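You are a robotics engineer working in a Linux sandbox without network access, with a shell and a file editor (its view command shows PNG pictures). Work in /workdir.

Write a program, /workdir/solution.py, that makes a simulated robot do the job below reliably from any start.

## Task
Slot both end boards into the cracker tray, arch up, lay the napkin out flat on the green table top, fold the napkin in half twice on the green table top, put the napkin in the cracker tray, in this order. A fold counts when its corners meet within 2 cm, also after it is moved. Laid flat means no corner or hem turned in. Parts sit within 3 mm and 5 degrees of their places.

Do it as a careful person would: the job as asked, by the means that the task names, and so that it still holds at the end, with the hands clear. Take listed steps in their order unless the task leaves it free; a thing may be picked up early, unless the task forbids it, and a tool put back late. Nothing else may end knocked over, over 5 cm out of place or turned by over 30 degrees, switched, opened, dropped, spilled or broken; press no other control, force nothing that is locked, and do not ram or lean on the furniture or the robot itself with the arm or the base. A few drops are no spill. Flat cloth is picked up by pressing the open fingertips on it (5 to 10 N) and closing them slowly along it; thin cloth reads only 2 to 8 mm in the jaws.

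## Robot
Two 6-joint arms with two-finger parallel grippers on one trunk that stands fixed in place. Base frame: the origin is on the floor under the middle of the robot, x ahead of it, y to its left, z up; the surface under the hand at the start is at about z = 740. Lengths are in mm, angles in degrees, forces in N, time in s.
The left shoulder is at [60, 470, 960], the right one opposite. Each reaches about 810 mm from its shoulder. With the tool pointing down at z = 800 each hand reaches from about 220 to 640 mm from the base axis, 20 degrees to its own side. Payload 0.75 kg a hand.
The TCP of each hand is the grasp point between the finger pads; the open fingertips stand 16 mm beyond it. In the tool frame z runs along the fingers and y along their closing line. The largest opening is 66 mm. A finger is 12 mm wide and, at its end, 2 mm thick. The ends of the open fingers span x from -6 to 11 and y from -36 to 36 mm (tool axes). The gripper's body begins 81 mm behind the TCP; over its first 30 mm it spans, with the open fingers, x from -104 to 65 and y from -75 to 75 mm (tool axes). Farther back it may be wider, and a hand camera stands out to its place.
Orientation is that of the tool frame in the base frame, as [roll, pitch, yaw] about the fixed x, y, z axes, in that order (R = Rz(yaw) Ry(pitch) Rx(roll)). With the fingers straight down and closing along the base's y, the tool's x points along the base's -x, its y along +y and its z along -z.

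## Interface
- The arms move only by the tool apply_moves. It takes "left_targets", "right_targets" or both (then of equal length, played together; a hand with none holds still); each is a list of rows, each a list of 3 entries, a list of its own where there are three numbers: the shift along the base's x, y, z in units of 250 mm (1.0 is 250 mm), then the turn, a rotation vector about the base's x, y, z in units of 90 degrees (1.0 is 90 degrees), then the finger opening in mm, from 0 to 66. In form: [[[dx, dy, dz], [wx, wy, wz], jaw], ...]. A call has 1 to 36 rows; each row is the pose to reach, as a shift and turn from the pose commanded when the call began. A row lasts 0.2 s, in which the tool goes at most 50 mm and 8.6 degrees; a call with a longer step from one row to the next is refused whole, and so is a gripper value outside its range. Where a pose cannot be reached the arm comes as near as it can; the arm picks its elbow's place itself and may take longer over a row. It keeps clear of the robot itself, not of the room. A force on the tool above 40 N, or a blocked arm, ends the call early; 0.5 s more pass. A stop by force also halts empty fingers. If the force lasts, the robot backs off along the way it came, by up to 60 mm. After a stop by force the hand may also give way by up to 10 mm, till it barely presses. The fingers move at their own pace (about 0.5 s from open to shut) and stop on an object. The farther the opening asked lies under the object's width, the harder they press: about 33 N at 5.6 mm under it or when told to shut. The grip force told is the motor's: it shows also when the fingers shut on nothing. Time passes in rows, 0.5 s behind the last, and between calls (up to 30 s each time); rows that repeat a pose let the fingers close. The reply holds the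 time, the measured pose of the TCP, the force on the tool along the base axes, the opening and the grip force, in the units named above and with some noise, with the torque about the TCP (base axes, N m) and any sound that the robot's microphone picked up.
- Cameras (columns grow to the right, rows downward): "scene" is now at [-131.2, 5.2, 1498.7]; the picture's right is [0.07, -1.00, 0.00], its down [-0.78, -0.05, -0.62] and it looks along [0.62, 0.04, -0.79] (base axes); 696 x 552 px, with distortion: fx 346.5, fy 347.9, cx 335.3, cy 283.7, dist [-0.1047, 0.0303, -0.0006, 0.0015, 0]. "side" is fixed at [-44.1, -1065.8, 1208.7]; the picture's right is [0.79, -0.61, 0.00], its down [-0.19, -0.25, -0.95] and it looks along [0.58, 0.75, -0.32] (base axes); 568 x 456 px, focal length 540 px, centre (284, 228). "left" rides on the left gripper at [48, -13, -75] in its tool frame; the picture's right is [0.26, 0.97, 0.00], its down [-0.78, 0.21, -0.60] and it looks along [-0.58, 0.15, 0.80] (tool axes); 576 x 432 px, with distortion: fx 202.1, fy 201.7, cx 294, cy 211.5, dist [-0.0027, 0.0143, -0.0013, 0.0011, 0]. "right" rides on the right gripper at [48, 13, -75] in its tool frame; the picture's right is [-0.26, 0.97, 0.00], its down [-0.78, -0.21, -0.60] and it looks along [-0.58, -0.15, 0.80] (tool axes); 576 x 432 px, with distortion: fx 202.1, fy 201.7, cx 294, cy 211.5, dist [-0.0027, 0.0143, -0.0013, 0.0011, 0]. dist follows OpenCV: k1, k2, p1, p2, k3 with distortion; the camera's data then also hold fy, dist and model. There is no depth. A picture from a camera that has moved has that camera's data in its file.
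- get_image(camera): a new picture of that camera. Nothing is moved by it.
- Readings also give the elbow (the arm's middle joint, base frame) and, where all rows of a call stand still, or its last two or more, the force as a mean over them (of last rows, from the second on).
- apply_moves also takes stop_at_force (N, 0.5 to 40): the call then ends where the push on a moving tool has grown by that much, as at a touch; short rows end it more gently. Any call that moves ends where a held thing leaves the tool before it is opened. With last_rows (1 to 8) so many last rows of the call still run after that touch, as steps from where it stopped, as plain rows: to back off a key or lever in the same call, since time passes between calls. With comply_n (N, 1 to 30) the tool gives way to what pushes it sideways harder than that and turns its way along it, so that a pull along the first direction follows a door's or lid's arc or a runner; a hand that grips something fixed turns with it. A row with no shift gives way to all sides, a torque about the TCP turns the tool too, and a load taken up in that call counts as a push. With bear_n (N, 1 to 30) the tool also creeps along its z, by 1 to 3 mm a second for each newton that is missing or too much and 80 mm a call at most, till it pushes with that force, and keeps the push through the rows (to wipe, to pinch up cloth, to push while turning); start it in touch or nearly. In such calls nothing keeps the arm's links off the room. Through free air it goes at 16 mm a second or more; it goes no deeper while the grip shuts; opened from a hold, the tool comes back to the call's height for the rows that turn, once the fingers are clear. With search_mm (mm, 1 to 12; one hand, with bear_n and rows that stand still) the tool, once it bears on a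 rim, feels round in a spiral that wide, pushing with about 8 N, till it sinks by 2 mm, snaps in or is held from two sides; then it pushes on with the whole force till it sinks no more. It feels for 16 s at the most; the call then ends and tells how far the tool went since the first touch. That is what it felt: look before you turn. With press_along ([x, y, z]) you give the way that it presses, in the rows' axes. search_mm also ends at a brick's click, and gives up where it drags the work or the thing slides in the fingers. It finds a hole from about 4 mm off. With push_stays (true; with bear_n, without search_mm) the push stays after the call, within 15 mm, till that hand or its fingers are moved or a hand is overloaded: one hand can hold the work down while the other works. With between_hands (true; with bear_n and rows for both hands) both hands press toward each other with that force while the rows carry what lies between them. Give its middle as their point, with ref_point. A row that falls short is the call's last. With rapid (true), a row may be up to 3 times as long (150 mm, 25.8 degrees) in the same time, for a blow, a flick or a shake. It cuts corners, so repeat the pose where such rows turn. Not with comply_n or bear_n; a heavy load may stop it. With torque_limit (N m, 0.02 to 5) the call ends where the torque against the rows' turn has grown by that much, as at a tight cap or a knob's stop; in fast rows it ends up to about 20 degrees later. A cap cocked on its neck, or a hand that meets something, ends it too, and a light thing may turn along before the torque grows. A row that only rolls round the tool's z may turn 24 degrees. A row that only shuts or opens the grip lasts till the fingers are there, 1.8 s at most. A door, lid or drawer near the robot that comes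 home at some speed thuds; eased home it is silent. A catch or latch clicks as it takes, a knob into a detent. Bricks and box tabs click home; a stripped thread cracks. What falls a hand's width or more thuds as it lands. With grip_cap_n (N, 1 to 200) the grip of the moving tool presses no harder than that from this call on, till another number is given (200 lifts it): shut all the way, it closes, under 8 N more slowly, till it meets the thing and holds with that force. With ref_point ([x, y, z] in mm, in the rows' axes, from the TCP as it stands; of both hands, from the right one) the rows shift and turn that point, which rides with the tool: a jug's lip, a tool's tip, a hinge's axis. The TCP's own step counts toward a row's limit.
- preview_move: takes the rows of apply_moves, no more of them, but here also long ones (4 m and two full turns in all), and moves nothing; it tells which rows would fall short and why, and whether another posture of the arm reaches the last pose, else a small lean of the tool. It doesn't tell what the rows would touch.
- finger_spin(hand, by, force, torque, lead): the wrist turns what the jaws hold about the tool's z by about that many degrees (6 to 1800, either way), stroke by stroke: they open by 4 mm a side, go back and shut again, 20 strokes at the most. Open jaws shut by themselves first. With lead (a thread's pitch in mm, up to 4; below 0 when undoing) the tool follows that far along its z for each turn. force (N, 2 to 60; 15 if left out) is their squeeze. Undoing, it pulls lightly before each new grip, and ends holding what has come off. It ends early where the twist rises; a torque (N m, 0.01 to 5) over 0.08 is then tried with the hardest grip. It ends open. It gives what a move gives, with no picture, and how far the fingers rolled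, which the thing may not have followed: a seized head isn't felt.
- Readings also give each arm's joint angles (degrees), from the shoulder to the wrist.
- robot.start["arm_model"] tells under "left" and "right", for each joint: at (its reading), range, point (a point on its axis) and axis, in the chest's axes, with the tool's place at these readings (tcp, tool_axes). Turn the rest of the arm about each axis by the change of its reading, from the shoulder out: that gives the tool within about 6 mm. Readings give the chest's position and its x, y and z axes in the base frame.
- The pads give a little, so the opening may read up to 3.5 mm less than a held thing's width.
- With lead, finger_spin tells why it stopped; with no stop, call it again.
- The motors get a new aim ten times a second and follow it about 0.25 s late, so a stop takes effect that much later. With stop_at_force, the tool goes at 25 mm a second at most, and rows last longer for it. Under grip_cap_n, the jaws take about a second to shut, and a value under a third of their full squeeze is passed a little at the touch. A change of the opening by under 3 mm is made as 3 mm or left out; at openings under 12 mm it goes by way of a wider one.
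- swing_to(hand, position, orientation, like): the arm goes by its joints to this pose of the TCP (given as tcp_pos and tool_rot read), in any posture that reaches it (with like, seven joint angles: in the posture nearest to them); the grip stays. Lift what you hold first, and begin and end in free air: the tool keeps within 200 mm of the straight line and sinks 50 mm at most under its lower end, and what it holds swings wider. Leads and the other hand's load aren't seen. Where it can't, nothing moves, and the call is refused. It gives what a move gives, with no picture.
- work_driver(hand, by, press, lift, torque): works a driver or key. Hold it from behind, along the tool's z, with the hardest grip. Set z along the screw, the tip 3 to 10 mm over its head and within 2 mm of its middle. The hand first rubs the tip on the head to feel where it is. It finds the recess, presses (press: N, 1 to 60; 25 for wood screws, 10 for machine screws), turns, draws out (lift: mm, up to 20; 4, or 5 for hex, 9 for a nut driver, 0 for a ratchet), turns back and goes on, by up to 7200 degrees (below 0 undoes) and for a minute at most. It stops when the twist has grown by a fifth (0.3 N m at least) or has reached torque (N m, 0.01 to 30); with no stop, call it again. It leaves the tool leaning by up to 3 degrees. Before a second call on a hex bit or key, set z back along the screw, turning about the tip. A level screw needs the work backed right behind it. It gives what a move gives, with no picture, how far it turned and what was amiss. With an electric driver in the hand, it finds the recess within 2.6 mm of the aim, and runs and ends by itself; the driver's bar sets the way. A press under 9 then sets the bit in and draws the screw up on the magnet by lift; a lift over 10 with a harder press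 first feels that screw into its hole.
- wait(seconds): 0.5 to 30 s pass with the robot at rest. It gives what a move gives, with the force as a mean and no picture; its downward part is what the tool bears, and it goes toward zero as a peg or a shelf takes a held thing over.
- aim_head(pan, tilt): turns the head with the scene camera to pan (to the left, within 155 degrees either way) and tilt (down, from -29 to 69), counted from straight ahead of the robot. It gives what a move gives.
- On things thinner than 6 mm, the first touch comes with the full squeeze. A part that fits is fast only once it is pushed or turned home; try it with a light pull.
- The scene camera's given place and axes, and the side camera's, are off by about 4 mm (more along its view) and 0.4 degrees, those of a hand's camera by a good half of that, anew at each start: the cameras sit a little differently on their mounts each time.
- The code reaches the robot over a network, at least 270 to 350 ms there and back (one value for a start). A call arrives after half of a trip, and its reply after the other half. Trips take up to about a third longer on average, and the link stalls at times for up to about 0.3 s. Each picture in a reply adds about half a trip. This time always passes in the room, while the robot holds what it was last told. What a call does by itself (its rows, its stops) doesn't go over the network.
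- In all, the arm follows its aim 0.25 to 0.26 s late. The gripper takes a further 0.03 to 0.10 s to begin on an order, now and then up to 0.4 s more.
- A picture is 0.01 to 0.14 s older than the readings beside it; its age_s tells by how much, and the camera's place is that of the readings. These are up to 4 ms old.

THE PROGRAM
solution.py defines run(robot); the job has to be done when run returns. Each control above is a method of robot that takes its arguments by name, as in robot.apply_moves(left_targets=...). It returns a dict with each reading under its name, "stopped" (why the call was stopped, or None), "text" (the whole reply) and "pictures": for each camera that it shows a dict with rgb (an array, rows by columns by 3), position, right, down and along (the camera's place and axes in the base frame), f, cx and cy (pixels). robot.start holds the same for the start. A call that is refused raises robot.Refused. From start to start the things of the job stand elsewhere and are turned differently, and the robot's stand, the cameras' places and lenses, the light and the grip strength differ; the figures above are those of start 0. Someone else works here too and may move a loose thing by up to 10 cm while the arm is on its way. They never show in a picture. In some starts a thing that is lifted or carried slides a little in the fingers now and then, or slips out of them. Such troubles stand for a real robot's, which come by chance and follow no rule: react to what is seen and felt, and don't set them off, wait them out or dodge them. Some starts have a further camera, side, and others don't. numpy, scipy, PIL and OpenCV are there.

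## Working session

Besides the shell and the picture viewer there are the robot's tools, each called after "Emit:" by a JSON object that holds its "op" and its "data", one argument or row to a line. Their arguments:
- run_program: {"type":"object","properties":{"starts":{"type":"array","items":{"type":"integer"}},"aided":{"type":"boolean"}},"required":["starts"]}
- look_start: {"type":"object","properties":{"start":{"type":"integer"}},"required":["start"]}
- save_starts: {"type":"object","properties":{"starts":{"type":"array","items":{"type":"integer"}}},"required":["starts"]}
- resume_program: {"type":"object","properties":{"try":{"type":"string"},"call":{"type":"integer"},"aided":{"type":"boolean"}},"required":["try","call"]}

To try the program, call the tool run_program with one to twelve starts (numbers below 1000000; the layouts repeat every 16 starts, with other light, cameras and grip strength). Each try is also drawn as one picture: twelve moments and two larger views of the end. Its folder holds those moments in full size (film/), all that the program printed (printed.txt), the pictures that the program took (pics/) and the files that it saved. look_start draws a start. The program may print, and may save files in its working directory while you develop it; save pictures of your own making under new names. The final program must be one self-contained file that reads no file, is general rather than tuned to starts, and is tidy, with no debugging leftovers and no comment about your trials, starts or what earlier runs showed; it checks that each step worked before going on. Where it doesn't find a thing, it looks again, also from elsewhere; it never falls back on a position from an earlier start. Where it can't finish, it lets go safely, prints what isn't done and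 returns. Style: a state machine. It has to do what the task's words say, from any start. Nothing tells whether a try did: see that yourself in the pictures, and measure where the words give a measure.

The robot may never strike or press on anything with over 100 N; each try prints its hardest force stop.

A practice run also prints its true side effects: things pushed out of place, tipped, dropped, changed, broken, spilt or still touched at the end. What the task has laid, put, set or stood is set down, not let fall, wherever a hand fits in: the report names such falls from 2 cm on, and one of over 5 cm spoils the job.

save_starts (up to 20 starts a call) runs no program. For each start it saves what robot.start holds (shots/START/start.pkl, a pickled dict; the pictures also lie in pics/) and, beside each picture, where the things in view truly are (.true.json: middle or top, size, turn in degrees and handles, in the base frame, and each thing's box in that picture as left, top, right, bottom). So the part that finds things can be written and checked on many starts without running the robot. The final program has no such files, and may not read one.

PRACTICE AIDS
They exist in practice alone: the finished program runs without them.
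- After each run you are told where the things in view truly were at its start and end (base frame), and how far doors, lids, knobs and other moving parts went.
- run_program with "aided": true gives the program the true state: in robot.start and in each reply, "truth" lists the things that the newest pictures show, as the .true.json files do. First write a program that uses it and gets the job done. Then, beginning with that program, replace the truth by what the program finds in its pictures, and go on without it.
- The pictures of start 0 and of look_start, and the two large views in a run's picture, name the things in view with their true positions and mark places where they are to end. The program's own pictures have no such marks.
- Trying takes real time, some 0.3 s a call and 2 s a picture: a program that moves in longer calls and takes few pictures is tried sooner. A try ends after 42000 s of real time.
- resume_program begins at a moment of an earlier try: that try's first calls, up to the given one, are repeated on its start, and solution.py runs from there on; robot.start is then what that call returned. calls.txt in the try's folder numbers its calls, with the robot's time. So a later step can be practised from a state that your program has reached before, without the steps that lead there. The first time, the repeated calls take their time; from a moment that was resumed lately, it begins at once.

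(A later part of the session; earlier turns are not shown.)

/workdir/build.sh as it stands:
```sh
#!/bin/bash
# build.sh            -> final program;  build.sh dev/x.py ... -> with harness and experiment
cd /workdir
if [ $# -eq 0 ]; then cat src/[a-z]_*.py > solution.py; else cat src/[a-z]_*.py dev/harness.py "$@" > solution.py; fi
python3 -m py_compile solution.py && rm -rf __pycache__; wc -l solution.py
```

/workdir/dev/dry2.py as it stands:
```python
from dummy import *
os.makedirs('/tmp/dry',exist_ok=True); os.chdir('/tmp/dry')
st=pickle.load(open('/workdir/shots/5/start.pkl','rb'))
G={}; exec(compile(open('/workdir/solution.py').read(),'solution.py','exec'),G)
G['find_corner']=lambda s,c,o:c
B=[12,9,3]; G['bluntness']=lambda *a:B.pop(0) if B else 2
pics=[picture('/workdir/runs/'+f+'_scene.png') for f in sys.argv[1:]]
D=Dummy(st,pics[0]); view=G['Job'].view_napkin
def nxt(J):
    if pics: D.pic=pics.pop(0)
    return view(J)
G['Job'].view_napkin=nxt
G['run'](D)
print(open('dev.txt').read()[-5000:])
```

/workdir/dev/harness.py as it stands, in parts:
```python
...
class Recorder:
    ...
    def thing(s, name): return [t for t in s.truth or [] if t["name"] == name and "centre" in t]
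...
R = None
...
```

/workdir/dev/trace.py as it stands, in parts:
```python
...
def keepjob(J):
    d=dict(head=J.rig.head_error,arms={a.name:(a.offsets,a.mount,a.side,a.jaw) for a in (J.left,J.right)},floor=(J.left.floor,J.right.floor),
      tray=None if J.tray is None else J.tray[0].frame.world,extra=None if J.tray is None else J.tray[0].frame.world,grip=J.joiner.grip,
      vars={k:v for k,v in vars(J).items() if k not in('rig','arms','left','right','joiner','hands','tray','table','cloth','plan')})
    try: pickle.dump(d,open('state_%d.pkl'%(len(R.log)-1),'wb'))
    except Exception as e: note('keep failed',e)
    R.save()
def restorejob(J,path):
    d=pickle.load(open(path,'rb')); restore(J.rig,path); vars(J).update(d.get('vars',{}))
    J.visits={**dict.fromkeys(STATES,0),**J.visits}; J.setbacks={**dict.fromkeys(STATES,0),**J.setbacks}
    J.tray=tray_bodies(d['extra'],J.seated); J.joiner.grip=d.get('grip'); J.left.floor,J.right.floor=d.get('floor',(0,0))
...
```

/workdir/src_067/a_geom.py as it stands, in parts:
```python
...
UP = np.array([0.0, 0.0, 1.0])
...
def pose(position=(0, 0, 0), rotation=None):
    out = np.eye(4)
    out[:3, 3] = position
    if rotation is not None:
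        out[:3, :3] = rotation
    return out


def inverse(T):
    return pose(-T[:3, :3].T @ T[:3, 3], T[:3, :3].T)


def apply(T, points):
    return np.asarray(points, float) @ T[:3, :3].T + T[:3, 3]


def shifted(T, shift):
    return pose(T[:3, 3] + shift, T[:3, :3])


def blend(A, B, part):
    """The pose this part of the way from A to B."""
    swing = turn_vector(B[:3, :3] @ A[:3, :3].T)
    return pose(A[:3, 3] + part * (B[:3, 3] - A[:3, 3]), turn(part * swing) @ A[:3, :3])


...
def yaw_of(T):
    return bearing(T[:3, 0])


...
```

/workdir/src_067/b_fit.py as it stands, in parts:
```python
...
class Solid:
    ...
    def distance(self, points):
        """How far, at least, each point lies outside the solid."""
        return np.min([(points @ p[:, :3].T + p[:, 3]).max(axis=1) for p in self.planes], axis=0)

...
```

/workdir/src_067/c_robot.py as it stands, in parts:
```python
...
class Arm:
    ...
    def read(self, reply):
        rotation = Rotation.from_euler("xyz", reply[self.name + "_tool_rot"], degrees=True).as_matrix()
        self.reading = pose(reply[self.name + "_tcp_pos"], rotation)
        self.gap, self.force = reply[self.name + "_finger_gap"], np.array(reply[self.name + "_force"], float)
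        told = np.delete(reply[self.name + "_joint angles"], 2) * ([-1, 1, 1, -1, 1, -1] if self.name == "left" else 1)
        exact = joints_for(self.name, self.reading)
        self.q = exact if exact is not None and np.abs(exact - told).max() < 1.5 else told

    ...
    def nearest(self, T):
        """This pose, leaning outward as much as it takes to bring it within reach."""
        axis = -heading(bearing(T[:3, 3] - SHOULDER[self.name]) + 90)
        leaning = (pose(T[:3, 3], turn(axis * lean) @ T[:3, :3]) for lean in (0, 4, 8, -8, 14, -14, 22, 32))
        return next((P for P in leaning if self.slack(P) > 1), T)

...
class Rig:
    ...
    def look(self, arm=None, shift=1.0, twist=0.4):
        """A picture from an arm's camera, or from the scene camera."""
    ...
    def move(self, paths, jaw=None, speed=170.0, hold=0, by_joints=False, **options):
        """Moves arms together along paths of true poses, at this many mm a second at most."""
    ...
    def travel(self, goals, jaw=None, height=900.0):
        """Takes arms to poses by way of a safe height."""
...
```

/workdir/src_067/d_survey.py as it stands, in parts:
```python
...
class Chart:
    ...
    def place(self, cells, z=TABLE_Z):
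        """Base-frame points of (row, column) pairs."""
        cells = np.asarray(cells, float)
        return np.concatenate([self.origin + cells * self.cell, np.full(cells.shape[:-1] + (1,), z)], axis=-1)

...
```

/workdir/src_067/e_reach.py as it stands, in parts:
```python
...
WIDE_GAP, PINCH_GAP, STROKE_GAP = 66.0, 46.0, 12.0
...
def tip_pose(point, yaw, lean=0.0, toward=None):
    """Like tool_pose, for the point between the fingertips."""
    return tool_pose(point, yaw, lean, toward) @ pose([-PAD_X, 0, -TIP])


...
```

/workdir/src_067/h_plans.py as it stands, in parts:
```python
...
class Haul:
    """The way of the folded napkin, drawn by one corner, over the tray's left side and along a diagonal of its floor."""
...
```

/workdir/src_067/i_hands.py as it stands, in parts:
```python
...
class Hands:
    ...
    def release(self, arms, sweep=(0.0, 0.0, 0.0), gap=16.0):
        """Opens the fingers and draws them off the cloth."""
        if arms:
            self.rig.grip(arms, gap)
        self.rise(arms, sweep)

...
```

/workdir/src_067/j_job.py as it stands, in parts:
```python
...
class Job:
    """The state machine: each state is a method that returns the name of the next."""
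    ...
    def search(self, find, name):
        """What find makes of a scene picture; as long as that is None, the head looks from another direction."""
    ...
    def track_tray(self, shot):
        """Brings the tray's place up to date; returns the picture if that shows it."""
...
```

View /workdir/v/a.png

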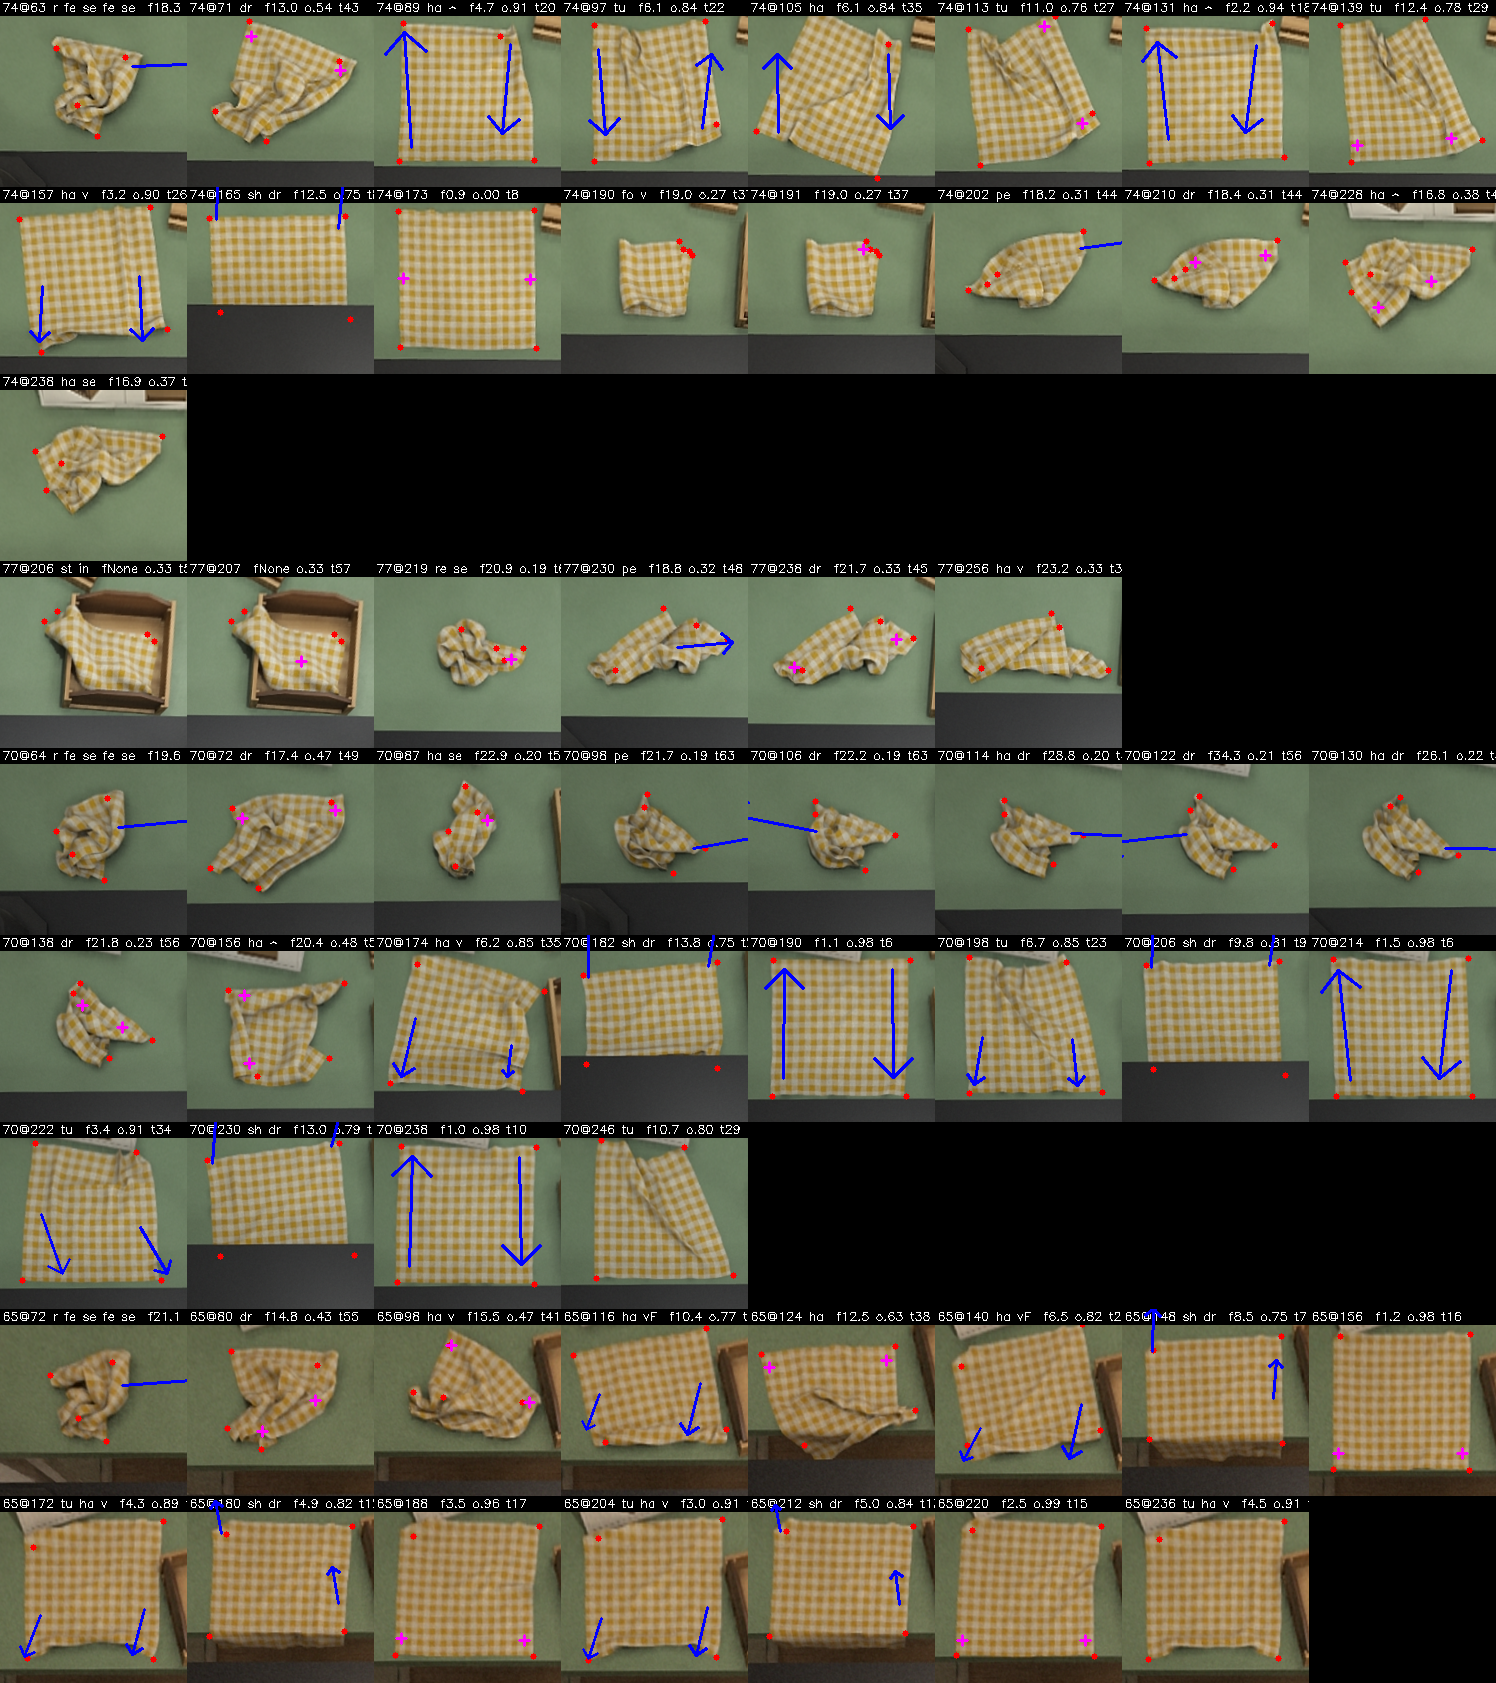

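```bash
cd /workdir; cat > dev/f4.py <<'E'
import sys,re,glob,numpy as np,math
def cs(l): return np.array([[float(x) for x in m.split(',')] for m in re.findall(r'\((-?\d+,-?\d+,-?\d+)\)',l)])
def tip(l,a): return np.array([float(x) for x in re.search(a+r' tip \[([^\]]*)\]',l)[1].split()])
f=lambda v:'('+','.join('%3d'%round(x) for x in v)+')'
rows=[]
for d in sorted(glob.glob('/workdir/runs/06[157]_start*')):
    L=open(d+'/dev.txt').read().split('\n')
    for k in [i for i,l in enumerate(L) if '===== fold' in l]:
        e=next((j for j in range(k+1,len(L)) if '=====' in L[j]),len(L)); S=L[k:e]
        F=[l for l in S if '] follow' in l]; Rl=[l for l in S if '] released' in l]
        if len(F)<5 or len(Rl)<2: continue
        V=next(l for l in L[e:] if 'VIEW' in l); P=[l for l in S if '] pinch' in l][0]; V0=[l for l in L[:k] if 'VIEW' in l][-1]; tk=[l for l in S if '] take' in l][0]
        C0=cs(V0); H=cs(F[1]); C1=cs(F[2]); C4=cs(V)
        o=np.argsort(C0[:,1]); Bs,Ts=o[:2][np.argsort(C0[o[:2],0])]; Bm,Tm=o[2:][np.argsort(C0[o[2:],0])]
        def loc(p,a,b,c):
            u=(b-a)[:2]; u/=np.linalg.norm(u); m=(a+b)[:2]/2; w=np.array([-u[1],u[0]]); w*=np.sign(w@(c[:2]-m)); return (p[:2]-m)@u,(p[:2]-m)@w
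        pl=loc(tip(P,'l'),C0[Bm],C0[Tm],C0[Bs]); pr=loc(tip(P,'r'),C0[Bs],C0[Ts],C0[Bm])
        aim=[np.array([float(x) for x in m.split()]) for m in re.findall(r'[lr] \[([^\]]*)\]',tk)]
        al=loc(aim[0],C0[Bm],C0[Tm],C0[Bs]); ar=loc(aim[1],C0[Bs],C0[Ts],C0[Bm])
        ln=lambda l:math.degrees(math.atan2(*(tip(l,'l')-tip(l,'r'))[1::-1]))
        mid=lambda l:(tip(l,'l')+tip(l,'r'))/2
        skew0=np.linalg.norm(C0[Bs]-C0[Tm])-np.linalg.norm(C0[Bm]-C0[Ts])
        oo=((C1[Bs]-C1[Ts])[1]+(C1[Bm]-C1[Tm])[1])/2
        rows.append((oo,d[-11:-8],d[-2:],'ysplit %3d'%(C4[Bm]-C4[Tm])[1],'aim',f(al),f(ar),'got',f(pl),f(pr),'sk %3d'%skew0,'hang B-T',f(H[Bm]-H[Tm]),f(H[Bs]-H[Ts]),'laid',f((C1[Bm]-C1[Tm])[:2]),f((C1[Bs]-C1[Ts])[:2]),'line %d>%d'%(ln(P),ln(F[2])),'mv',f((mid(F[1])-mid(P))[:2]),'dz %d'%(tip(F[1],'l')-tip(F[1],'r'))[2],re.findall(r'gap ([\d.]+)',F[2])))
for r in sorted(rows): print('%5.1f'%r[0],*r[1:])
E
python3 dev/f4.py
```

```text
-23.0 067 67 ysplit  30 aim (  3, 21) ( -1, 10) got ( 14, 24) (  5, 14) sk   9 hang B-T ( -7,-17,-23) (-29,-13,  0) laid (  6,-31) ( -5,-15) line 88>90 mv ( 82, 37) dz 4 ['2.0', '2.0']
-16.5 061 40 ysplit  36 aim ( -2, 11) ( 12,  2) got (  5, 15) ( 18,  7) sk  47 hang B-T ( -5,-13,  5) ( -4,-16,-12) laid ( -2, -7) (  4,-26) line 93>90 mv (166, 61) dz 7 ['2.0', '1.7']
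-15.5 067 74 ysplit  31 aim (  3, 11) (  0, 13) got ( 14, 15) (  3, 19) sk   8 hang B-T ( 10,-25,-22) ( -8,-16, -2) laid ( 17,-15) ( -7,-16) line 87>88 mv ( 73, -8) dz -1 ['1.6', '2.0']
 -6.5 061 39 ysplit  18 aim ( -1, 16) (  4,  1) got (  3, 18) ( 13,  5) sk  29 hang B-T ( -8, -6,  0) ( -5,-10,-11) laid ( -4, -6) ( -2, -7) line 90>79 mv ( 96, 58) dz -4 ['2.0', '2.0']
 -5.5 065 51 ysplit  21 aim (  4, 20) (  2, 13) got ( 10, 23) (  6, 16) sk   9 hang B-T ( -4, -7,  1) (  1, -3,  0) laid ( -5, -6) ( -4, -5) line 87>89 mv ( 92, 34) dz -7 ['2.3', '2.0']
 -3.5 065 53 ysplit  19 aim (  1, 20) (  3, 12) got (  9, 25) (  8, 17) sk  12 hang B-T (  1, -5, -1) (  0, -2, -6) laid ( -3, -4) (  3, -3) line 88>89 mv ( 74, 70) dz -2 ['2.2', '2.0']
 -3.0 061 35 ysplit   6 aim (  6, 20) (  6,  4) got ( 14, 25) ( 12, 12) sk   1 hang B-T (-12, -6,  0) (-47,  7,  1) laid ( -1, -5) ( -9, -1) line 92>90 mv ( 91, 72) dz -5 ['2.4', '2.0']
 -3.0 065 57 ysplit  22 aim ( -4, 22) ( -5, 10) got (  6, 25) ( -3, 13) sk   1 hang B-T ( -1, -3,  0) (  0, -2, -4) laid ( -1, -4) ( -5, -2) line 88>89 mv ( 90, 52) dz -2 ['2.1', '1.5']
 -3.0 067 64 ysplit  24 aim (  1, 19) (  0, 14) got (  9, 24) (  7, 20) sk   5 hang B-T ( -1, -6,  0) (-14, -2, -4) laid ( -4, -4) ( -3, -2) line 89>90 mv ( 84, 67) dz -2 ['1.9', '1.9']
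 -3.0 067 68 ysplit   6 aim (  3, 22) (  4, 14) got ( 10, 25) (  9, 21) sk   0 hang B-T ( -7, -1, -7) ( -1, -1, -5) laid (  2, -1) ( -2, -5) line 89>89 mv (142,  8) dz 0 ['2.2', '2.2']
 -3.0 067 76 ysplit  22 aim (  2, 24) (  0,  9) got ( 10, 30) (  7, 16) sk   4 hang B-T ( -2, -5, -1) (-16,  0, -5) laid (  0, -5) ( -4, -1) line 88>90 mv ( 94, 65) dz 3 ['2.2', '1.9']
 -2.5 067 71 ysplit  18 aim (  0, 21) (  0, 14) got (  8, 25) (  6, 20) sk   2 hang B-T (  0, -6, -1) (-25,  4, -6) laid ( -3, -5) ( -4,  0) line 88>80 mv (100, 30) dz -2 ['2.3', '2.0']
 -2.0 067 79 ysplit   0 aim (  4,  9) (  1, 21) got ( 14, 12) (  7, 30) sk   0 hang B-T ( -1, -1,  0) ( -1, -3, -3) laid ( -1, -3) ( -3, -1) line 87>90 mv ( 82, 52) dz 5 ['1.6', '2.2']
 -1.5 065 50 ysplit  14 aim ( -3,  9) (  2, 17) got (  5, 16) (  9, 21) sk   6 hang B-T (  1, -6, -3) ( -4, -1, -5) laid ( -1, -1) (  1, -2) line 90>89 mv ( 90,117) dz -3 ['2.1', '2.1']
 -1.0 065 58 ysplit   8 aim (  1, 10) ( -1, 14) got (  8, 13) (  5, 21) sk   0 hang B-T ( -6, -1, -2) ( -3, -1, -1) laid (  0, -1) ( -2, -1) line 89>89 mv ( 78,-14) dz -4 ['2.0', '2.0']
 -0.5 061 40 ysplit  23 aim ( 11, 18) (  1, 19) got ( 15, 20) ( 10, 25) sk  -6 hang B-T ( -6, -4, -1) ( -6, 18,  2) laid ( -6, -1) ( -7,  0) line 90>89 mv (139, 75) dz 5 ['2.0', '2.4']
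  1.5 065 48 ysplit  22 aim (  3, 11) (  1, 14) got ( 13, 16) (  6, 18) sk  -1 hang B-T ( -3, -3, -1) ( -5,  0, -6) laid ( -3,  2) ( -2,  1) line 86>89 mv ( 86, 80) dz -3 ['2.1', '2.1']
  2.0 065 48 ysplit  20 aim (  2, 15) (  0, 12) got (  9, 20) ( 10, 18) sk  -2 hang B-T ( -4, -1, -2) ( -5,  6, -1) laid ( -2,  1) ( -4,  3) line 90>90 mv ( 76, 66) dz -3 ['2.3', '1.9']
  2.5 061 32 ysplit -11 aim (  0, 15) (  4, 16) got ( 10, 20) ( 11, 20) sk  -1 hang B-T (  0,  3,  0) (-12,  4, -1) laid ( -3,  2) (  0,  3) line 88>90 mv ( 84, 62) dz -1 ['1.9', '2.2']
  3.0 065 52 ysplit   0 aim (  3, 18) (  5, 16) got ( 11, 23) ( 10, 23) sk  -4 hang B-T ( -1,  2,  2) (-57,  6, -1) laid ( -5,  3) ( -1,  3) line 89>90 mv (142,  8) dz 2 ['2.2', '2.0']
  4.0 061 43 ysplit  -2 aim ( -3, 20) ( -3,  8) got (  6, 23) (  5, 14) sk   5 hang B-T ( -9,  5, -4) (-22,  1,  1) laid ( -3,  5) (  1,  3) line 89>90 mv ( 92, 66) dz 5 ['1.9', '2.1']
  5.0 067 66 ysplit -89 aim (-10, 13) ( -1, 19) got ( -1, 18) (  3, 23) sk  -7 hang B-T ( -4,  3,  1) ( -1,  8,  1) laid ( -3,  4) ( -5,  6) line 89>90 mv ( 92,107) dz -4 ['2.1', '2.3']
  8.0 067 78 ysplit   2 aim ( -1, 19) ( -3,  9) got (  7, 21) ( -2, 13) sk -10 hang B-T ( -5,  5,  3) ( -7,  7,  2) laid ( -8,  9) ( -5,  7) line 88>90 mv ( 78, 50) dz 0 ['2.0', '2.2']
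 10.0 061 41 ysplit  -9 aim ( -2, 18) (  9,  4) got (  6, 25) ( 13, 10) sk  -5 hang B-T ( -4, 10,  1) (-11, 13,-17) laid ( -7, 11) ( 10,  9) line 91>89 mv ( 78, 54) dz 2 ['1.8', '1.8']
 13.5 067 77 ysplit   2 aim ( -4, 24) ( -4,  6) got (  5, 28) (  2, 11) sk   0 hang B-T ( -2, 12, 22) ( -5, 13, -6) laid (-25, 12) ( -1, 15) line 86>90 mv (148, 16) dz -1 ['1.8', '2.1']
 15.5 061 45 ysplit  -3 aim ( -4, 24) ( -9, -5) got (  8, 30) ( -2,  0) sk -27 hang B-T ( -3, 15, 10) ( 10, 15, 11) laid (-12, 10) (-19, 21) line 90>89 mv ( 96, 55) dz 4 ['2.4', '2.2']
 18.5 061 47 ysplit   4 aim (  5,  9) ( 10, 18) got ( 12, 10) ( 14, 26) sk -10 hang B-T (-13, 17, -2) (-35, 36,-15) laid ( -3, 18) (  4, 19) line 79>90 mv ( 46, 70) dz 1 ['1.6', '1.9']
```

```bash
cd /workdir
ls runs/066_start53/pics | grep png | tr '\n' ' '; cat dev/e47.py; cat dev/harness.py; sed -n 1,95p src/c_robot.py; sed -n 1,110p src/b_fit.py
```

```text
167_scene.png 177_scene.png 179_left.png 191_left.png 200_left.png 204_scene.png 209_right.png 219_right.png 220_scene.png 225_scene.png 226_scene.png 228_right.png def experiment(R):
    J=Job(R); restorejob(J,'/workdir/runs/065_start53/state_130.pkl'); state='check_fold'; seq=[]
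    while state not in('done','spread','set_down'):
        seq.append(state); state=J.step(state)
    J.rig.look(); T=J.tray_pose; K=np.mean(R.thing('napkin')[0]['own_corners'],axis=0)
    J.rig.travel({J.right:J.right.nearest(tip_pose(K+UP*70,bearing(K-T[:3,3])))}); J.rig.look(J.right)
    keepjob(J); print(seq,state,naps())


# ================= dev harness (not part of the final program)
import pickle, time, traceback, os, sys
np.set_printoptions(precision=1, suppress=True, linewidth=200)
def _strip(r):
    r = dict(r)
    if r.get("pictures"): r["pictures"] = {k: {a: b for a, b in p.items() if a != "rgb"} for k, p in r["pictures"].items()}
    return r
class Recorder:
    def __init__(s, robot):
        s._r, s.start, s.Refused = robot, robot.start, robot.Refused
        s.log = [("start", {}, _strip(robot.start), 0)]; s.truth = robot.start.get("truth"); s.t0 = time.time(); s.time = robot.start.get("time", 0)
        s.out = open("dev.txt", "w")
    def __getattr__(s, name):
        def f(**k):
            t = time.time()
            try: r = getattr(s._r, name)(**k)
            except s.Refused as e:
                s.log.append((name, k, {"refused": str(e)}, time.time() - t)); s.note("REFUSED", name, str(e)[:300]); raise
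            s.log.append((name, k, _strip(r), time.time() - t))
            if r.get("truth"): s.truth = r["truth"]
            s.time = r.get("time", s.time)
            if r.get("stopped"): s.note("  stopped:", str(r["stopped"])[:200])
            for l in r.get("text", "").split("\n"):
                if "reach" in l or "sound" in l or "heard" in l: s.note("  text:", l[:200])
            return r
        return f
    def thing(s, name): return [t for t in s.truth or [] if t["name"] == name and "centre" in t]
    def note(s, *a):
        print("[%d t%.0f r%.0f]" % (len(s.log) - 1, s.time, time.time() - s.t0), *a, file=s.out); s.out.flush()
    def save(s): pickle.dump(s.log, open("log.pkl", "wb"))
R = None
def note(*a): R.note(*a)
def keep(rig, extra=None):
    pickle.dump(dict(head=rig.head_error, extra=extra, arms={a.name: (a.offsets, a.mount, a.side, a.jaw) for a in (rig.left, rig.right)}), open("state_%d.pkl" % (len(R.log) - 1), "wb"))
    R.note("kept state")
def restore(rig, path):
    d = pickle.load(open(path, "rb")); rig.head_error = d["head"]; rig.head_doubt=(1.0,0.12)
    for a in (rig.left, rig.right): a.offsets, a.mount, a.side, a.jaw = d["arms"][a.name]
    return d["extra"]
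def run(robot):
    global R
    R = Recorder(robot)
    try: experiment(R)
    except Exception:
        R.note(traceback.format_exc()); print(traceback.format_exc()[-150:])
    finally:
        R.save(); print("calls", len(R.log) - 1, "sim %.0f real %.0f" % (R.time, time.time() - R.t0))


# ---------------------------------------------------------------- the robot

class Setback(Exception):
    """A step did not work out; the state machine looks again and decides what to do."""


JOINT_AXES = (2, 1, 1, 2, 1, 2)
JOINT_GIVE = np.array([0.046, 0.016, 0.021, 0.0, 0.0, 0.0])
PAD_X = 4.2
CAMERA_AT = np.array([48.0, 0.0, -75.0])
BLADE = np.vstack([box([-1.0, 9.4], [0.0, 0.8], [TIP]),
                   [[-17.2, 4.4, -30], [22.5, 4.4, -30], [-13.0, 20.0, -30], [17.4, 23.5, -30]]])
FINGER_COVER = [np.vstack([box([-1, 10], [0, 2], [TIP]), box([-25], [6, 12], [-54]),
                           box([22], [4, 24], [-32]), box([24], [4, 30], [-62])]),
                np.vstack([box([-25, 22], [6, 58], [-70, -40]), box([31], [8, 44], [-70, -46])])]
HAND_COVER = [box([-35, 65], [-78, 78], [-125, -68]), box([-110, 40], [-35, 35], [-215, -100])]


def command_for(q, side):
    """What the soft joints must be told so as to stand at q, on this side (-1 to 1) of their dead bands."""
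    upper = rot_y(q[1])
    fore = upper @ rot_y(q[2])
    levers = np.array([upper[0] @ UPPER_ARM, FOREARM * fore[0, 2],
                       WRIST_TO_TCP * (fore @ rot_z(q[3]) @ rot_y(q[4]))[0, 2]]) / FOREARM
    shoulder, elbow = levers @ [1.0, 0.7, 0.3], levers @ [0.0, 1.0, 0.45]
    return q - [0, shoulder, 0.68 * elbow, 0, 0, 0] + side * [0.25, 0.18 + 0.43 * abs(shoulder), 0.5, 0.15, 0.22, 0.2]


def finger_parts(parts, gap):
    return [(part + [0, gap / 2, 0]) * [1, side, 1] for side in (1, -1) for part in parts]


def tool_pose(point, yaw, lean=0.0, toward=None):
    """The tool with its x toward the bearing yaw and its fingers leaning toward another (or the same) bearing."""
    toward = yaw if toward is None else toward
    return pose(point, turn(-heading(toward + 90) * lean) @ rot_z(yaw + 180) @ rot_y(180))


def tool_yaw(T):
    """The yaw that tool_pose was given for this pose."""
    axis = np.cross(T[:3, 2], -UP)
    return yaw_of(turn(unit(axis) * math.degrees(math.acos(np.clip(-T[2, 2], -1, 1)))) @ T[:3, :3])


def viewing_pose(target, eye, yaw, slant=0.0):
    """The tool with its camera at eye and the target this many degrees off the fingers' line, toward the tool's -x."""
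    start = tool_pose((0, 0, 0), yaw, -slant, yaw + 180)[:3, :3]
    have, want = start @ rot_y(-slant)[:, 2], unit(np.asarray(target) - eye)
    rotation = turn(unit(np.cross(have, want)) * math.degrees(math.acos(np.clip(have @ want, -1, 1)))) @ start
    return pose(eye - rotation @ CAMERA_AT, rotation)


def camera_pose(picture):
    u, _, v = np.linalg.svd(np.column_stack([picture["right"], picture["down"], picture["along"]]))
    return pose(picture["position"], u @ v)


class Arm:
    """One arm: its readings, and what is known about the errors in them."""

    def __init__(self, name, reply):
        self.name, self.jaw = name, 66.0
        self.offsets, self.mount = np.zeros(6), np.eye(4)
        self.side, self.floor, self.pressing = np.zeros(6), 0.0, False
        self.read(reply)

    def read(self, reply):
        rotation = Rotation.from_euler("xyz", reply[self.name + "_tool_rot"], degrees=True).as_matrix()
        self.reading = pose(reply[self.name + "_tcp_pos"], rotation)
        self.gap, self.force = reply[self.name + "_finger_gap"], np.array(reply[self.name + "_force"], float)
        told = np.delete(reply[self.name + "_joint angles"], 2) * ([-1, 1, 1, -1, 1, -1] if self.name == "left" else 1)
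        exact = joints_for(self.name, self.reading)
        self.q = exact if exact is not None and np.abs(exact - told).max() < 1.5 else told

    @property
    def pose(self):
        return forward(self.name, self.q + self.offsets)

    @property
    def tip(self):
        return apply(self.pose, [PAD_X, 0, TIP])

    def joints(self, T):
        q = joints_for(self.name, T)
        if q is None:
            raise Setback(f"a pose is out of the {self.name} arm's reach")
        return q - self.offsets

    def commanded(self):
        """The pose that the arm has been told, which lies inside the table while it bears on that."""
        if not self.pressing:
            return forward(self.name, command_for(self.q, self.side))
        levers = np.array([forward(self.name, self.q + step)[:3, 3] - self.reading[:3, 3] for step in np.eye(6)])


# ---------------------------------------------------------------- pictures and fitting of solid models

class Play:
    """An unknown small shift and turn, and how large (mm, degrees) it may be."""

    def __init__(self, shift=0.0, twist=0.0):
        self.spread = np.maximum(np.r_[np.broadcast_to(shift, 3), np.broadcast_to(twist, 3)], 1e-3)
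        self.change, self.error = np.zeros(6), self.spread

    @property
    def matrix(self):
        return pose(self.change[:3], turn(self.change[3:]))


class Frame:
    """A pose to be estimated: a guess in its parent's axes, and the play that it has."""

    def __init__(self, guess, play=None, parent=None):
        self.guess, self.play, self.parent = guess, play, parent

    @property
    def local(self):
        return self.guess if self.play is None else self.guess @ self.play.matrix

    @property
    def world(self):
        return self.local if self.parent is None else self.parent.world @ self.local

    def chain(self):
        """This frame and its ancestors, as far as they have play."""
        return [self] * (self.play is not None) + ([] if self.parent is None else self.parent.chain())


class Shot:
    """One picture, its lens and the frame of its camera."""

    def __init__(self, picture, frame):
        self.frame = frame
        self.rgb = np.asarray(picture["rgb"], np.float32)
        self.focal = np.array([picture["f"], picture.get("fy", picture["f"])], float)
        self.centre = np.array([picture["cx"], picture["cy"]], float)
        self.dist = np.asarray(picture.get("dist", np.zeros(5)), float)
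        self.hand = None
        self.hidden = np.zeros(self.rgb.shape[:2], np.uint8)
        self.smooth = cv2.GaussianBlur(self.rgb, (0, 0), 0.7)
        log = np.log(self.smooth + 4)
        red, yellow, light = log[..., 0] - log[..., 1], log[..., 1] - log[..., 2], self.smooth[..., 1]
        lit = light > 45
        green = lit & (red < np.percentile(red[lit], 2) + 0.07) if lit.any() else ~lit
        self.table_rgb = np.median(self.smooth[green], axis=0)
        self.red = red - np.median(red[green])
        self.yellow = yellow - np.median(yellow[green])
        self.light = light / np.median(light[green])

    def lens(self, local):
        """Pixels of points given in the camera's axes."""
        x, y = (local[..., :2] / np.maximum(local[..., 2:], 1.0)).T
        k1, k2, p1, p2, _ = self.dist
        r = np.minimum(x * x + y * y, 3.5)
        k = 1 + k1 * r + k2 * r * r
        bent = [x * k + 2 * p1 * x * y + p2 * (r + 2 * x * x), y * k + 2 * p2 * x * y + p1 * (r + 2 * y * y)]
        return np.array(bent).T * self.focal + self.centre

    def pixels(self, points):
        return self.lens(apply(inverse(self.frame.world), points))

    def rays(self, pixels):
        K = np.array([[self.focal[0], 0, self.centre[0]], [0, self.focal[1], self.centre[1]], [0, 0, 1]])
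        flat = cv2.undistortPoints(np.asarray(pixels, float).reshape(-1, 1, 2), K, self.dist)[:, 0]
        return np.c_[flat, np.ones(len(flat))] @ self.frame.world[:3, :3].T

    def on_level(self, pixels, z=TABLE_Z):
        eye, rays = self.frame.world[:3, 3], self.rays(pixels)
        return eye + rays * ((z - eye[2]) / np.minimum(rays[:, 2], -1e-3))[:, None]

    def sample(self, image, pixels, outside=0):
        pixels = np.asarray(pixels, np.float32)
        return cv2.remap(image, pixels[..., 0], pixels[..., 1], cv2.INTER_LINEAR,
                         borderMode=cv2.BORDER_CONSTANT, borderValue=outside)

    def clear(self, pixels):
        """Which of these pixels lie in the picture and are not covered by the robot."""
        return self.sample(self.hidden, pixels, 255) == 0

    def hide(self, points, margin):
        """Marks the outline of a convex part of the robot as covered."""
        local = apply(inverse(self.frame.world), points)
        ahead, behind = local[local[:, 2] > 12], local[local[:, 2] <= 12]
        if not len(ahead):
            return
        local = np.vstack([ahead] + [a + (behind - a) * (a[2] - 12) / (a[2] - behind[:, 2:]) for a in ahead])
        hull = cv2.convexHull(np.clip(self.lens(local), -30000, 30000).astype(np.int32))
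        cv2.fillConvexPoly(self.hidden, hull, 255)
        cv2.polylines(self.hidden, [hull], True, 255, 2 * margin)

    def trim_hidden(self):
        """Frees the marked pixels that plainly do not show the robot's dark grey."""
        red = cv2.GaussianBlur(self.red, (0, 0), 1.0)
        grey = (self.hidden > 0) & ((np.abs(red - 0.16) < 0.115) | (self.light < 0.13))
        self.hidden &= 255 * grown(grown(grey, -2), 5).astype(np.uint8)


def grown(mask, cells):
    """The mask grown, or shrunk, by this many cells."""
    disc = cv2.getStructuringElement(cv2.MORPH_ELLIPSE, (2 * round(abs(cells)) + 1,) * 2)
    return (cv2.dilate if cells > 0 else cv2.erode)(mask.astype(np.uint8), disc) > 0
```

```bash
cd /workdir; python3 -c "
import cv2,numpy as np
I=[cv2.resize(cv2.imread('runs/066_start53/pics/%s.png'%n),None,fx=1.3,fy=1.3,interpolation=cv2.INTER_CUBIC) for n in ('228_right','179_left')]; cv2.imwrite('v/a.png',np.hstack(I))"; tail -12 runs/066_start53/dev.txt | cut -c1-260; grep -c . runs/066_start53/calls.txt; head -3 runs/066_start53/dev.txt | cut -c1-200
```

```text
[41 t398 r617] sight [ 355.8 -112.5] 2.5 (412,123,2) (400,122,2) (406,121,0) (408,118,1) top 19 open 0.27 d [ 4  6  6  7  9 12]
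[44 t402 r674]   bear 6 r tip [360.1 -89.9 742.4] tilt 0.1 gap 65.4  d [ 4  6  6  7 10 12]
[44 t402 r674] straddled miss [-0.6  0.1] (412,122,2) (400,121,2) (406,120,0) (409,117,1) top 18 open 0.27 d [ 4  6  6  7 10 12]
[45 t404 r691]   bear 12.0 r tip [360.2 -89.9 742.4] tilt 0.2 gap 65.3  d [ 4  6  6  7 10 12]
[46 t406 r718]   bear 12.0 r tip [361.5 -83.9 742.2] tilt -0.1 gap 3.5  d [ 4  6  6  7 10 12]
[46 t406 r718] pinch r tip [361. -84. 742.] F [-6. -8. 11.] gap 3.5 fl -0.1 (412,122,2) (400,121,2) (406,120,0) (409,117,1) top 29 open 0.24 d [ 4  6  6  7 10 12]
[49 t414 r797] follow r tip [364. -82. 764.] F [ 1.  1. -3.] gap 2.9 fl -0.1 (412,122,3) (397,118,3) (406,120,1) (408,117,2) top 48 open 0.24 d [ 4  6  7  9 11 16]
[52 t421 r887] follow r tip [ 483. -409.  756.] F [-5.  0. 10.] gap 2.9 fl -0.1 (368,-230,13) (363,-244,11) (367,-230,10) (369,-231,11) top 38 open 0.23 d [ 2  2  3 14 15 15]
[54 t425 r934] released (371,-249,13) (364,-263,11) (370,-249,10) (372,-250,11) top 104 open 0.22 d [ 2  2  3 15 15 16]
[54 t425 r934] ===== inspect
[56 t432 r963] VIEW (372,-259,13) (366,-274,11) (371,-260,10) (373,-261,11) top 54 open 0.23 d [ 2  3  3 15 15 16] stowed True near 248.0
[56 t432 r963] END (372,-259,13) (366,-274,11) (371,-260,10) (373,-261,11) top 54 open 0.23 d [ 2  3  3 15 15 16] [('crack', [413.0, -323.0, 761.0], -97.0, 0), ('end b', [298.0, -308.0, 777.0], -97.0, 0), ('end b', [529.0, -337.0, 777.0], -97.0, 0)]
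189
[0 t313 r0] ===== check_fold
[2 t318 r21] VIEW (445,-76,3) (457,-57,3) (451,-66,2) (447,-65,2) top 17 open 0.27 d [ 4 11 11 12 13 22] stowed False near 246.0
[2 t318 r21]    cloth [[279, -65], [458, -77], [460, 104], [285, 103]] len [179. 181. 175. 169.] blunt [ 2. 10.  0.  2.] rag [2. 7. 1. 3.] area 0.27 skew -2 flaws 19.1
```

View /workdir/v/a.png

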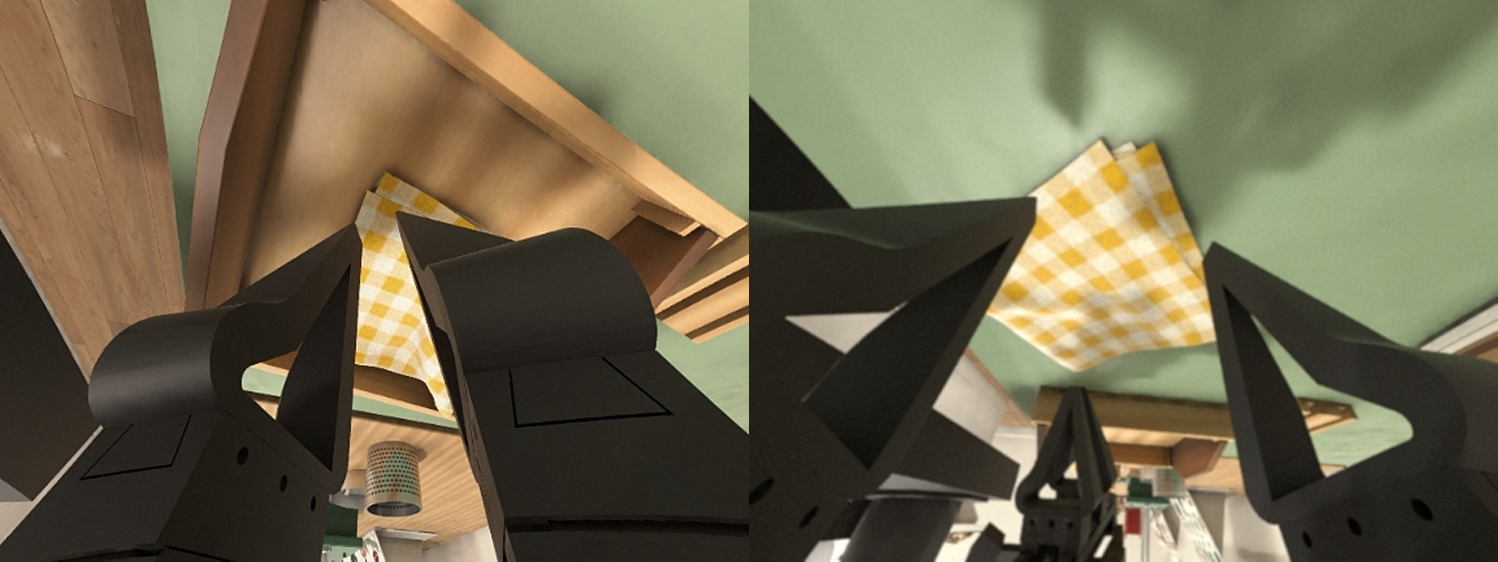

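```bash
cd /workdir; ls runs/067_start64/state_* | tail -5; sed -n '200,209p' runs/067_start64/calls.txt | cut -c1-100; grep -n "^\[20[0-9] " runs/067_start64/dev.txt | cut -c1-120
cat > dev/e48.py <<'E'
import glob
BASE=lambda rim:[(-125,-52,rim+42,0,0),(-60,-50,rim+58,8,0),(0,-18,rim/3+88,28,0),(46,36,72,40,4),(70,68,40,45,8),(76,76,12,45,10)]
exec(open('/workdir/dev/variants.py').read())
def experiment(R):
    J=Job(R); restorejob(J,'/workdir/runs/067_start64/state_190.pkl'); arm=J.right; arm.jaw=0.0; arm.floor=0.8; J.left.jaw=12.
    k=len(glob.glob('/workdir/runs/0*_start64/calls.txt'))-FIRST; name,f=VARIANTS[min(max(k,0),len(VARIANTS)-1)]
    J.track_tray(J.rig.look()); H=Haul(J.tray_pose,np.array([380.,-5,740])); ahead=yaw_of(H.frame); about=180*(arm.pose[:3,0]@H.direction<0)
    def P(inward,aside,height,yaw,lean): return arm.nearest(tip_pose(H.place(inward,aside,height+arm.floor),ahead+about+H.side*yaw,lean,ahead+H.side*yaw))
    def say(tag):
        n=R.thing('napkin')[0]; C=np.array(n['own_corners']); L=apply(inverse(H.frame),C)*[1,H.side,1]
        print(name,tag,(apply(inverse(H.frame),arm.tip)*[1,H.side,1]).round().astype(int),' '.join('(%d,%d,%d)'%tuple(c) for c in L.round()),'top',int(n['top_z']-740),'d',int(spatial.distance.pdist(C).max()))
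    def go(marks,speed=90,first=False,tag='',hold=0):
        ps=[P(*m) for m in marks]
        if first: ps=[arm.nearest(shifted(blend(arm.pose,ps[0],0.5),UP*10))]+ps
        J.rig.move({arm:ps},speed=speed,hold=hold); say(tag)
    def finish(look=True):
        J.hands.release([arm],gap=PINCH_GAP); say('released')
        if look: J.rig.travel({arm:P(-62,-62,70,225,0)},jaw=66,height=860); J.rig.look(arm)
    f(J,H,P,go,say,finish); keepjob(J)
E
cat > dev/variants.py <<'E'
FIRST=1
def v0(J,H,P,go,say,finish):
    M=BASE(H.rim)
    go(M[:2],first=True)
    for m in M[2:]: go([m])
    for a in (55,45,35): go([(a,a,12,45,10)],speed=50,tag='push',hold=1)
    go([(66,66,12,45,10)],speed=50,tag='pull',hold=1); finish()
VARIANTS=[('base+square',v0)]
E
./build.sh dev/trace.py dev/e48.py; ls -d runs/0*_start64; cd dev; cat dummy.py | head -50; python3 dry2.py 067_start64/pics/$(ls ../runs/067_start64/pics | grep scene.png | tail -2 | head -1 | cut -c1-3) 2>&1 | tail -8
```

```text
runs/067_start64/state_72.pkl
runs/067_start64/state_78.pkl
runs/067_start64/state_80.pkl
runs/067_start64/state_96.pkl
runs/067_start64/state_98.pkl
200 447.8 s apply_moves
201 450.1 s apply_moves
202 451.8 s apply_moves
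203 456.4 s apply_moves
204 457.7 s apply_moves
205 458.0 s get_image
206 458.5 s get_image
207 465.3 s apply_moves
208 468.0 s apply_moves
209 469.6 s apply_moves
162:[200 t448 r3233]   bear 12.0 r tip [ 377.2 -101.1  743. ] tilt -0.3 gap 66.0  d [ 5  7 10 10 11 16]
163:[201 t450 r3269]   bear 12.0 r tip [378.3 -97.6 742.7] tilt 0.1 gap 3.1  d [ 5  9 10 10 13 17]
164:[201 t450 r3269] pinch r tip [378. -98. 743.] F [-6. -7. 12.] gap 3.1 fl 0.8 (386,115,8) (370,111,3) (383,110,0) (37
165:[204 t458 r3372] follow r tip [379. -96. 764.] F [-1. -0. -3.] gap 3.1 fl 0.8 (387,117,6) (369,110,2) (381,111,2) (3
166:[207 t465 r3483] follow r tip [ 489. -435.  756.] F [-4. -0.  4.] gap 3.1 fl 0.8 (379,-252,13) (363,-274,9) (412,-24
167:[209 t470 r3528] released (378,-251,13) (362,-274,9) (412,-241,13) (385,-252,9) top 42 open 0.24 d [ 8 28 29 32 35 6
168:[209 t470 r3528] ===== inspect
2734 solution.py
runs/067_start64
from v import *
import time
class Dummy:
    """follows commands exactly (with the sag model undone roughly); shows one picture"""
    class Refused(Exception): pass
    def __init__(s,start,pic):
        s.pic=pic; s.T={h:rd(start,h) for h in('left','right')}; s.gap={'left':66,'right':66}; s.t=0; s.start=s.reply(); s.rows=0
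        s.C={h:forward(h,command_for(joints_for(h,T),np.zeros(6))) for h,T in s.T.items()}
    def reply(s):
        r={'stopped':None,'text':'','time':s.t}
        for h,T in s.T.items():
            q=joints_for(h,T); r[h+'_tcp_pos']=T[:3,3]; r[h+'_tool_rot']=Rotation.from_matrix(T[:3,:3]).as_euler('xyz',degrees=True)
            r[h+'_finger_gap']=s.gap[h]; r[h+'_force']=[0,0,0]; r[h+'_joint angles']=np.insert(q*([-1,1,1,-1,1,-1] if h=='left' else 1),2,0)
        return r
    def get_image(s,camera): return {'pictures':{camera:s.pic}}
    def apply_moves(s,**k):
        for h in s.T:
            rows=k.get(h+'_targets')
            if not rows: continue
            P=np.array([[0,0,0]]+[r[0] for r in rows])*250; assert len(rows)<=36 and np.linalg.norm(np.diff(P,axis=0),axis=1).max()<=50.01,('step',np.linalg.norm(np.diff(P,axis=0),axis=1).round(),s.reply()[h+'_joint angles'].round(),s.T[h][:3,3].round())
            q=joints_for(h,s.T[h]); C0=s.C[h]; n=len(rows)
            for d,w,j in rows:
                C=pose(C0[:3,3]+np.array(d)*250,turn(np.array(w)*90)@C0[:3,:3]); c=joints_for(h,C)
                if c is None: r=s.reply(); r['stopped']='short'; return r
                assert apart(C,s.C[h])[1]<8.61,'turn'
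                for _ in range(3): q=q+np.clip(0,c-command_for(q,np.ones(6)),c-command_for(q,-np.ones(6)))
                s.C[h]=C; s.T[h]=forward(h,q); s.gap[h]=max(j,2)
        s.t+=n*.2+.8
        return s.reply()
def picture(f):
    p=json.load(open(f[:-4]+'.json')); p['rgb']=cv2.imread(f)[:,:,::-1].copy(); return p
    J.rig.move({arm:ps},speed=speed,hold=hold); say(tag)
                                                ~~~^^^^^
  File "solution.py", line 2725, in say
    n=R.thing('napkin')[0]; C=np.array(n['own_corners']); L=apply(inverse(H.frame),C)*[1,H.side,1]
      ~~~~~~~~~~~~~~~~~^^^
IndexError: list index out of range
```

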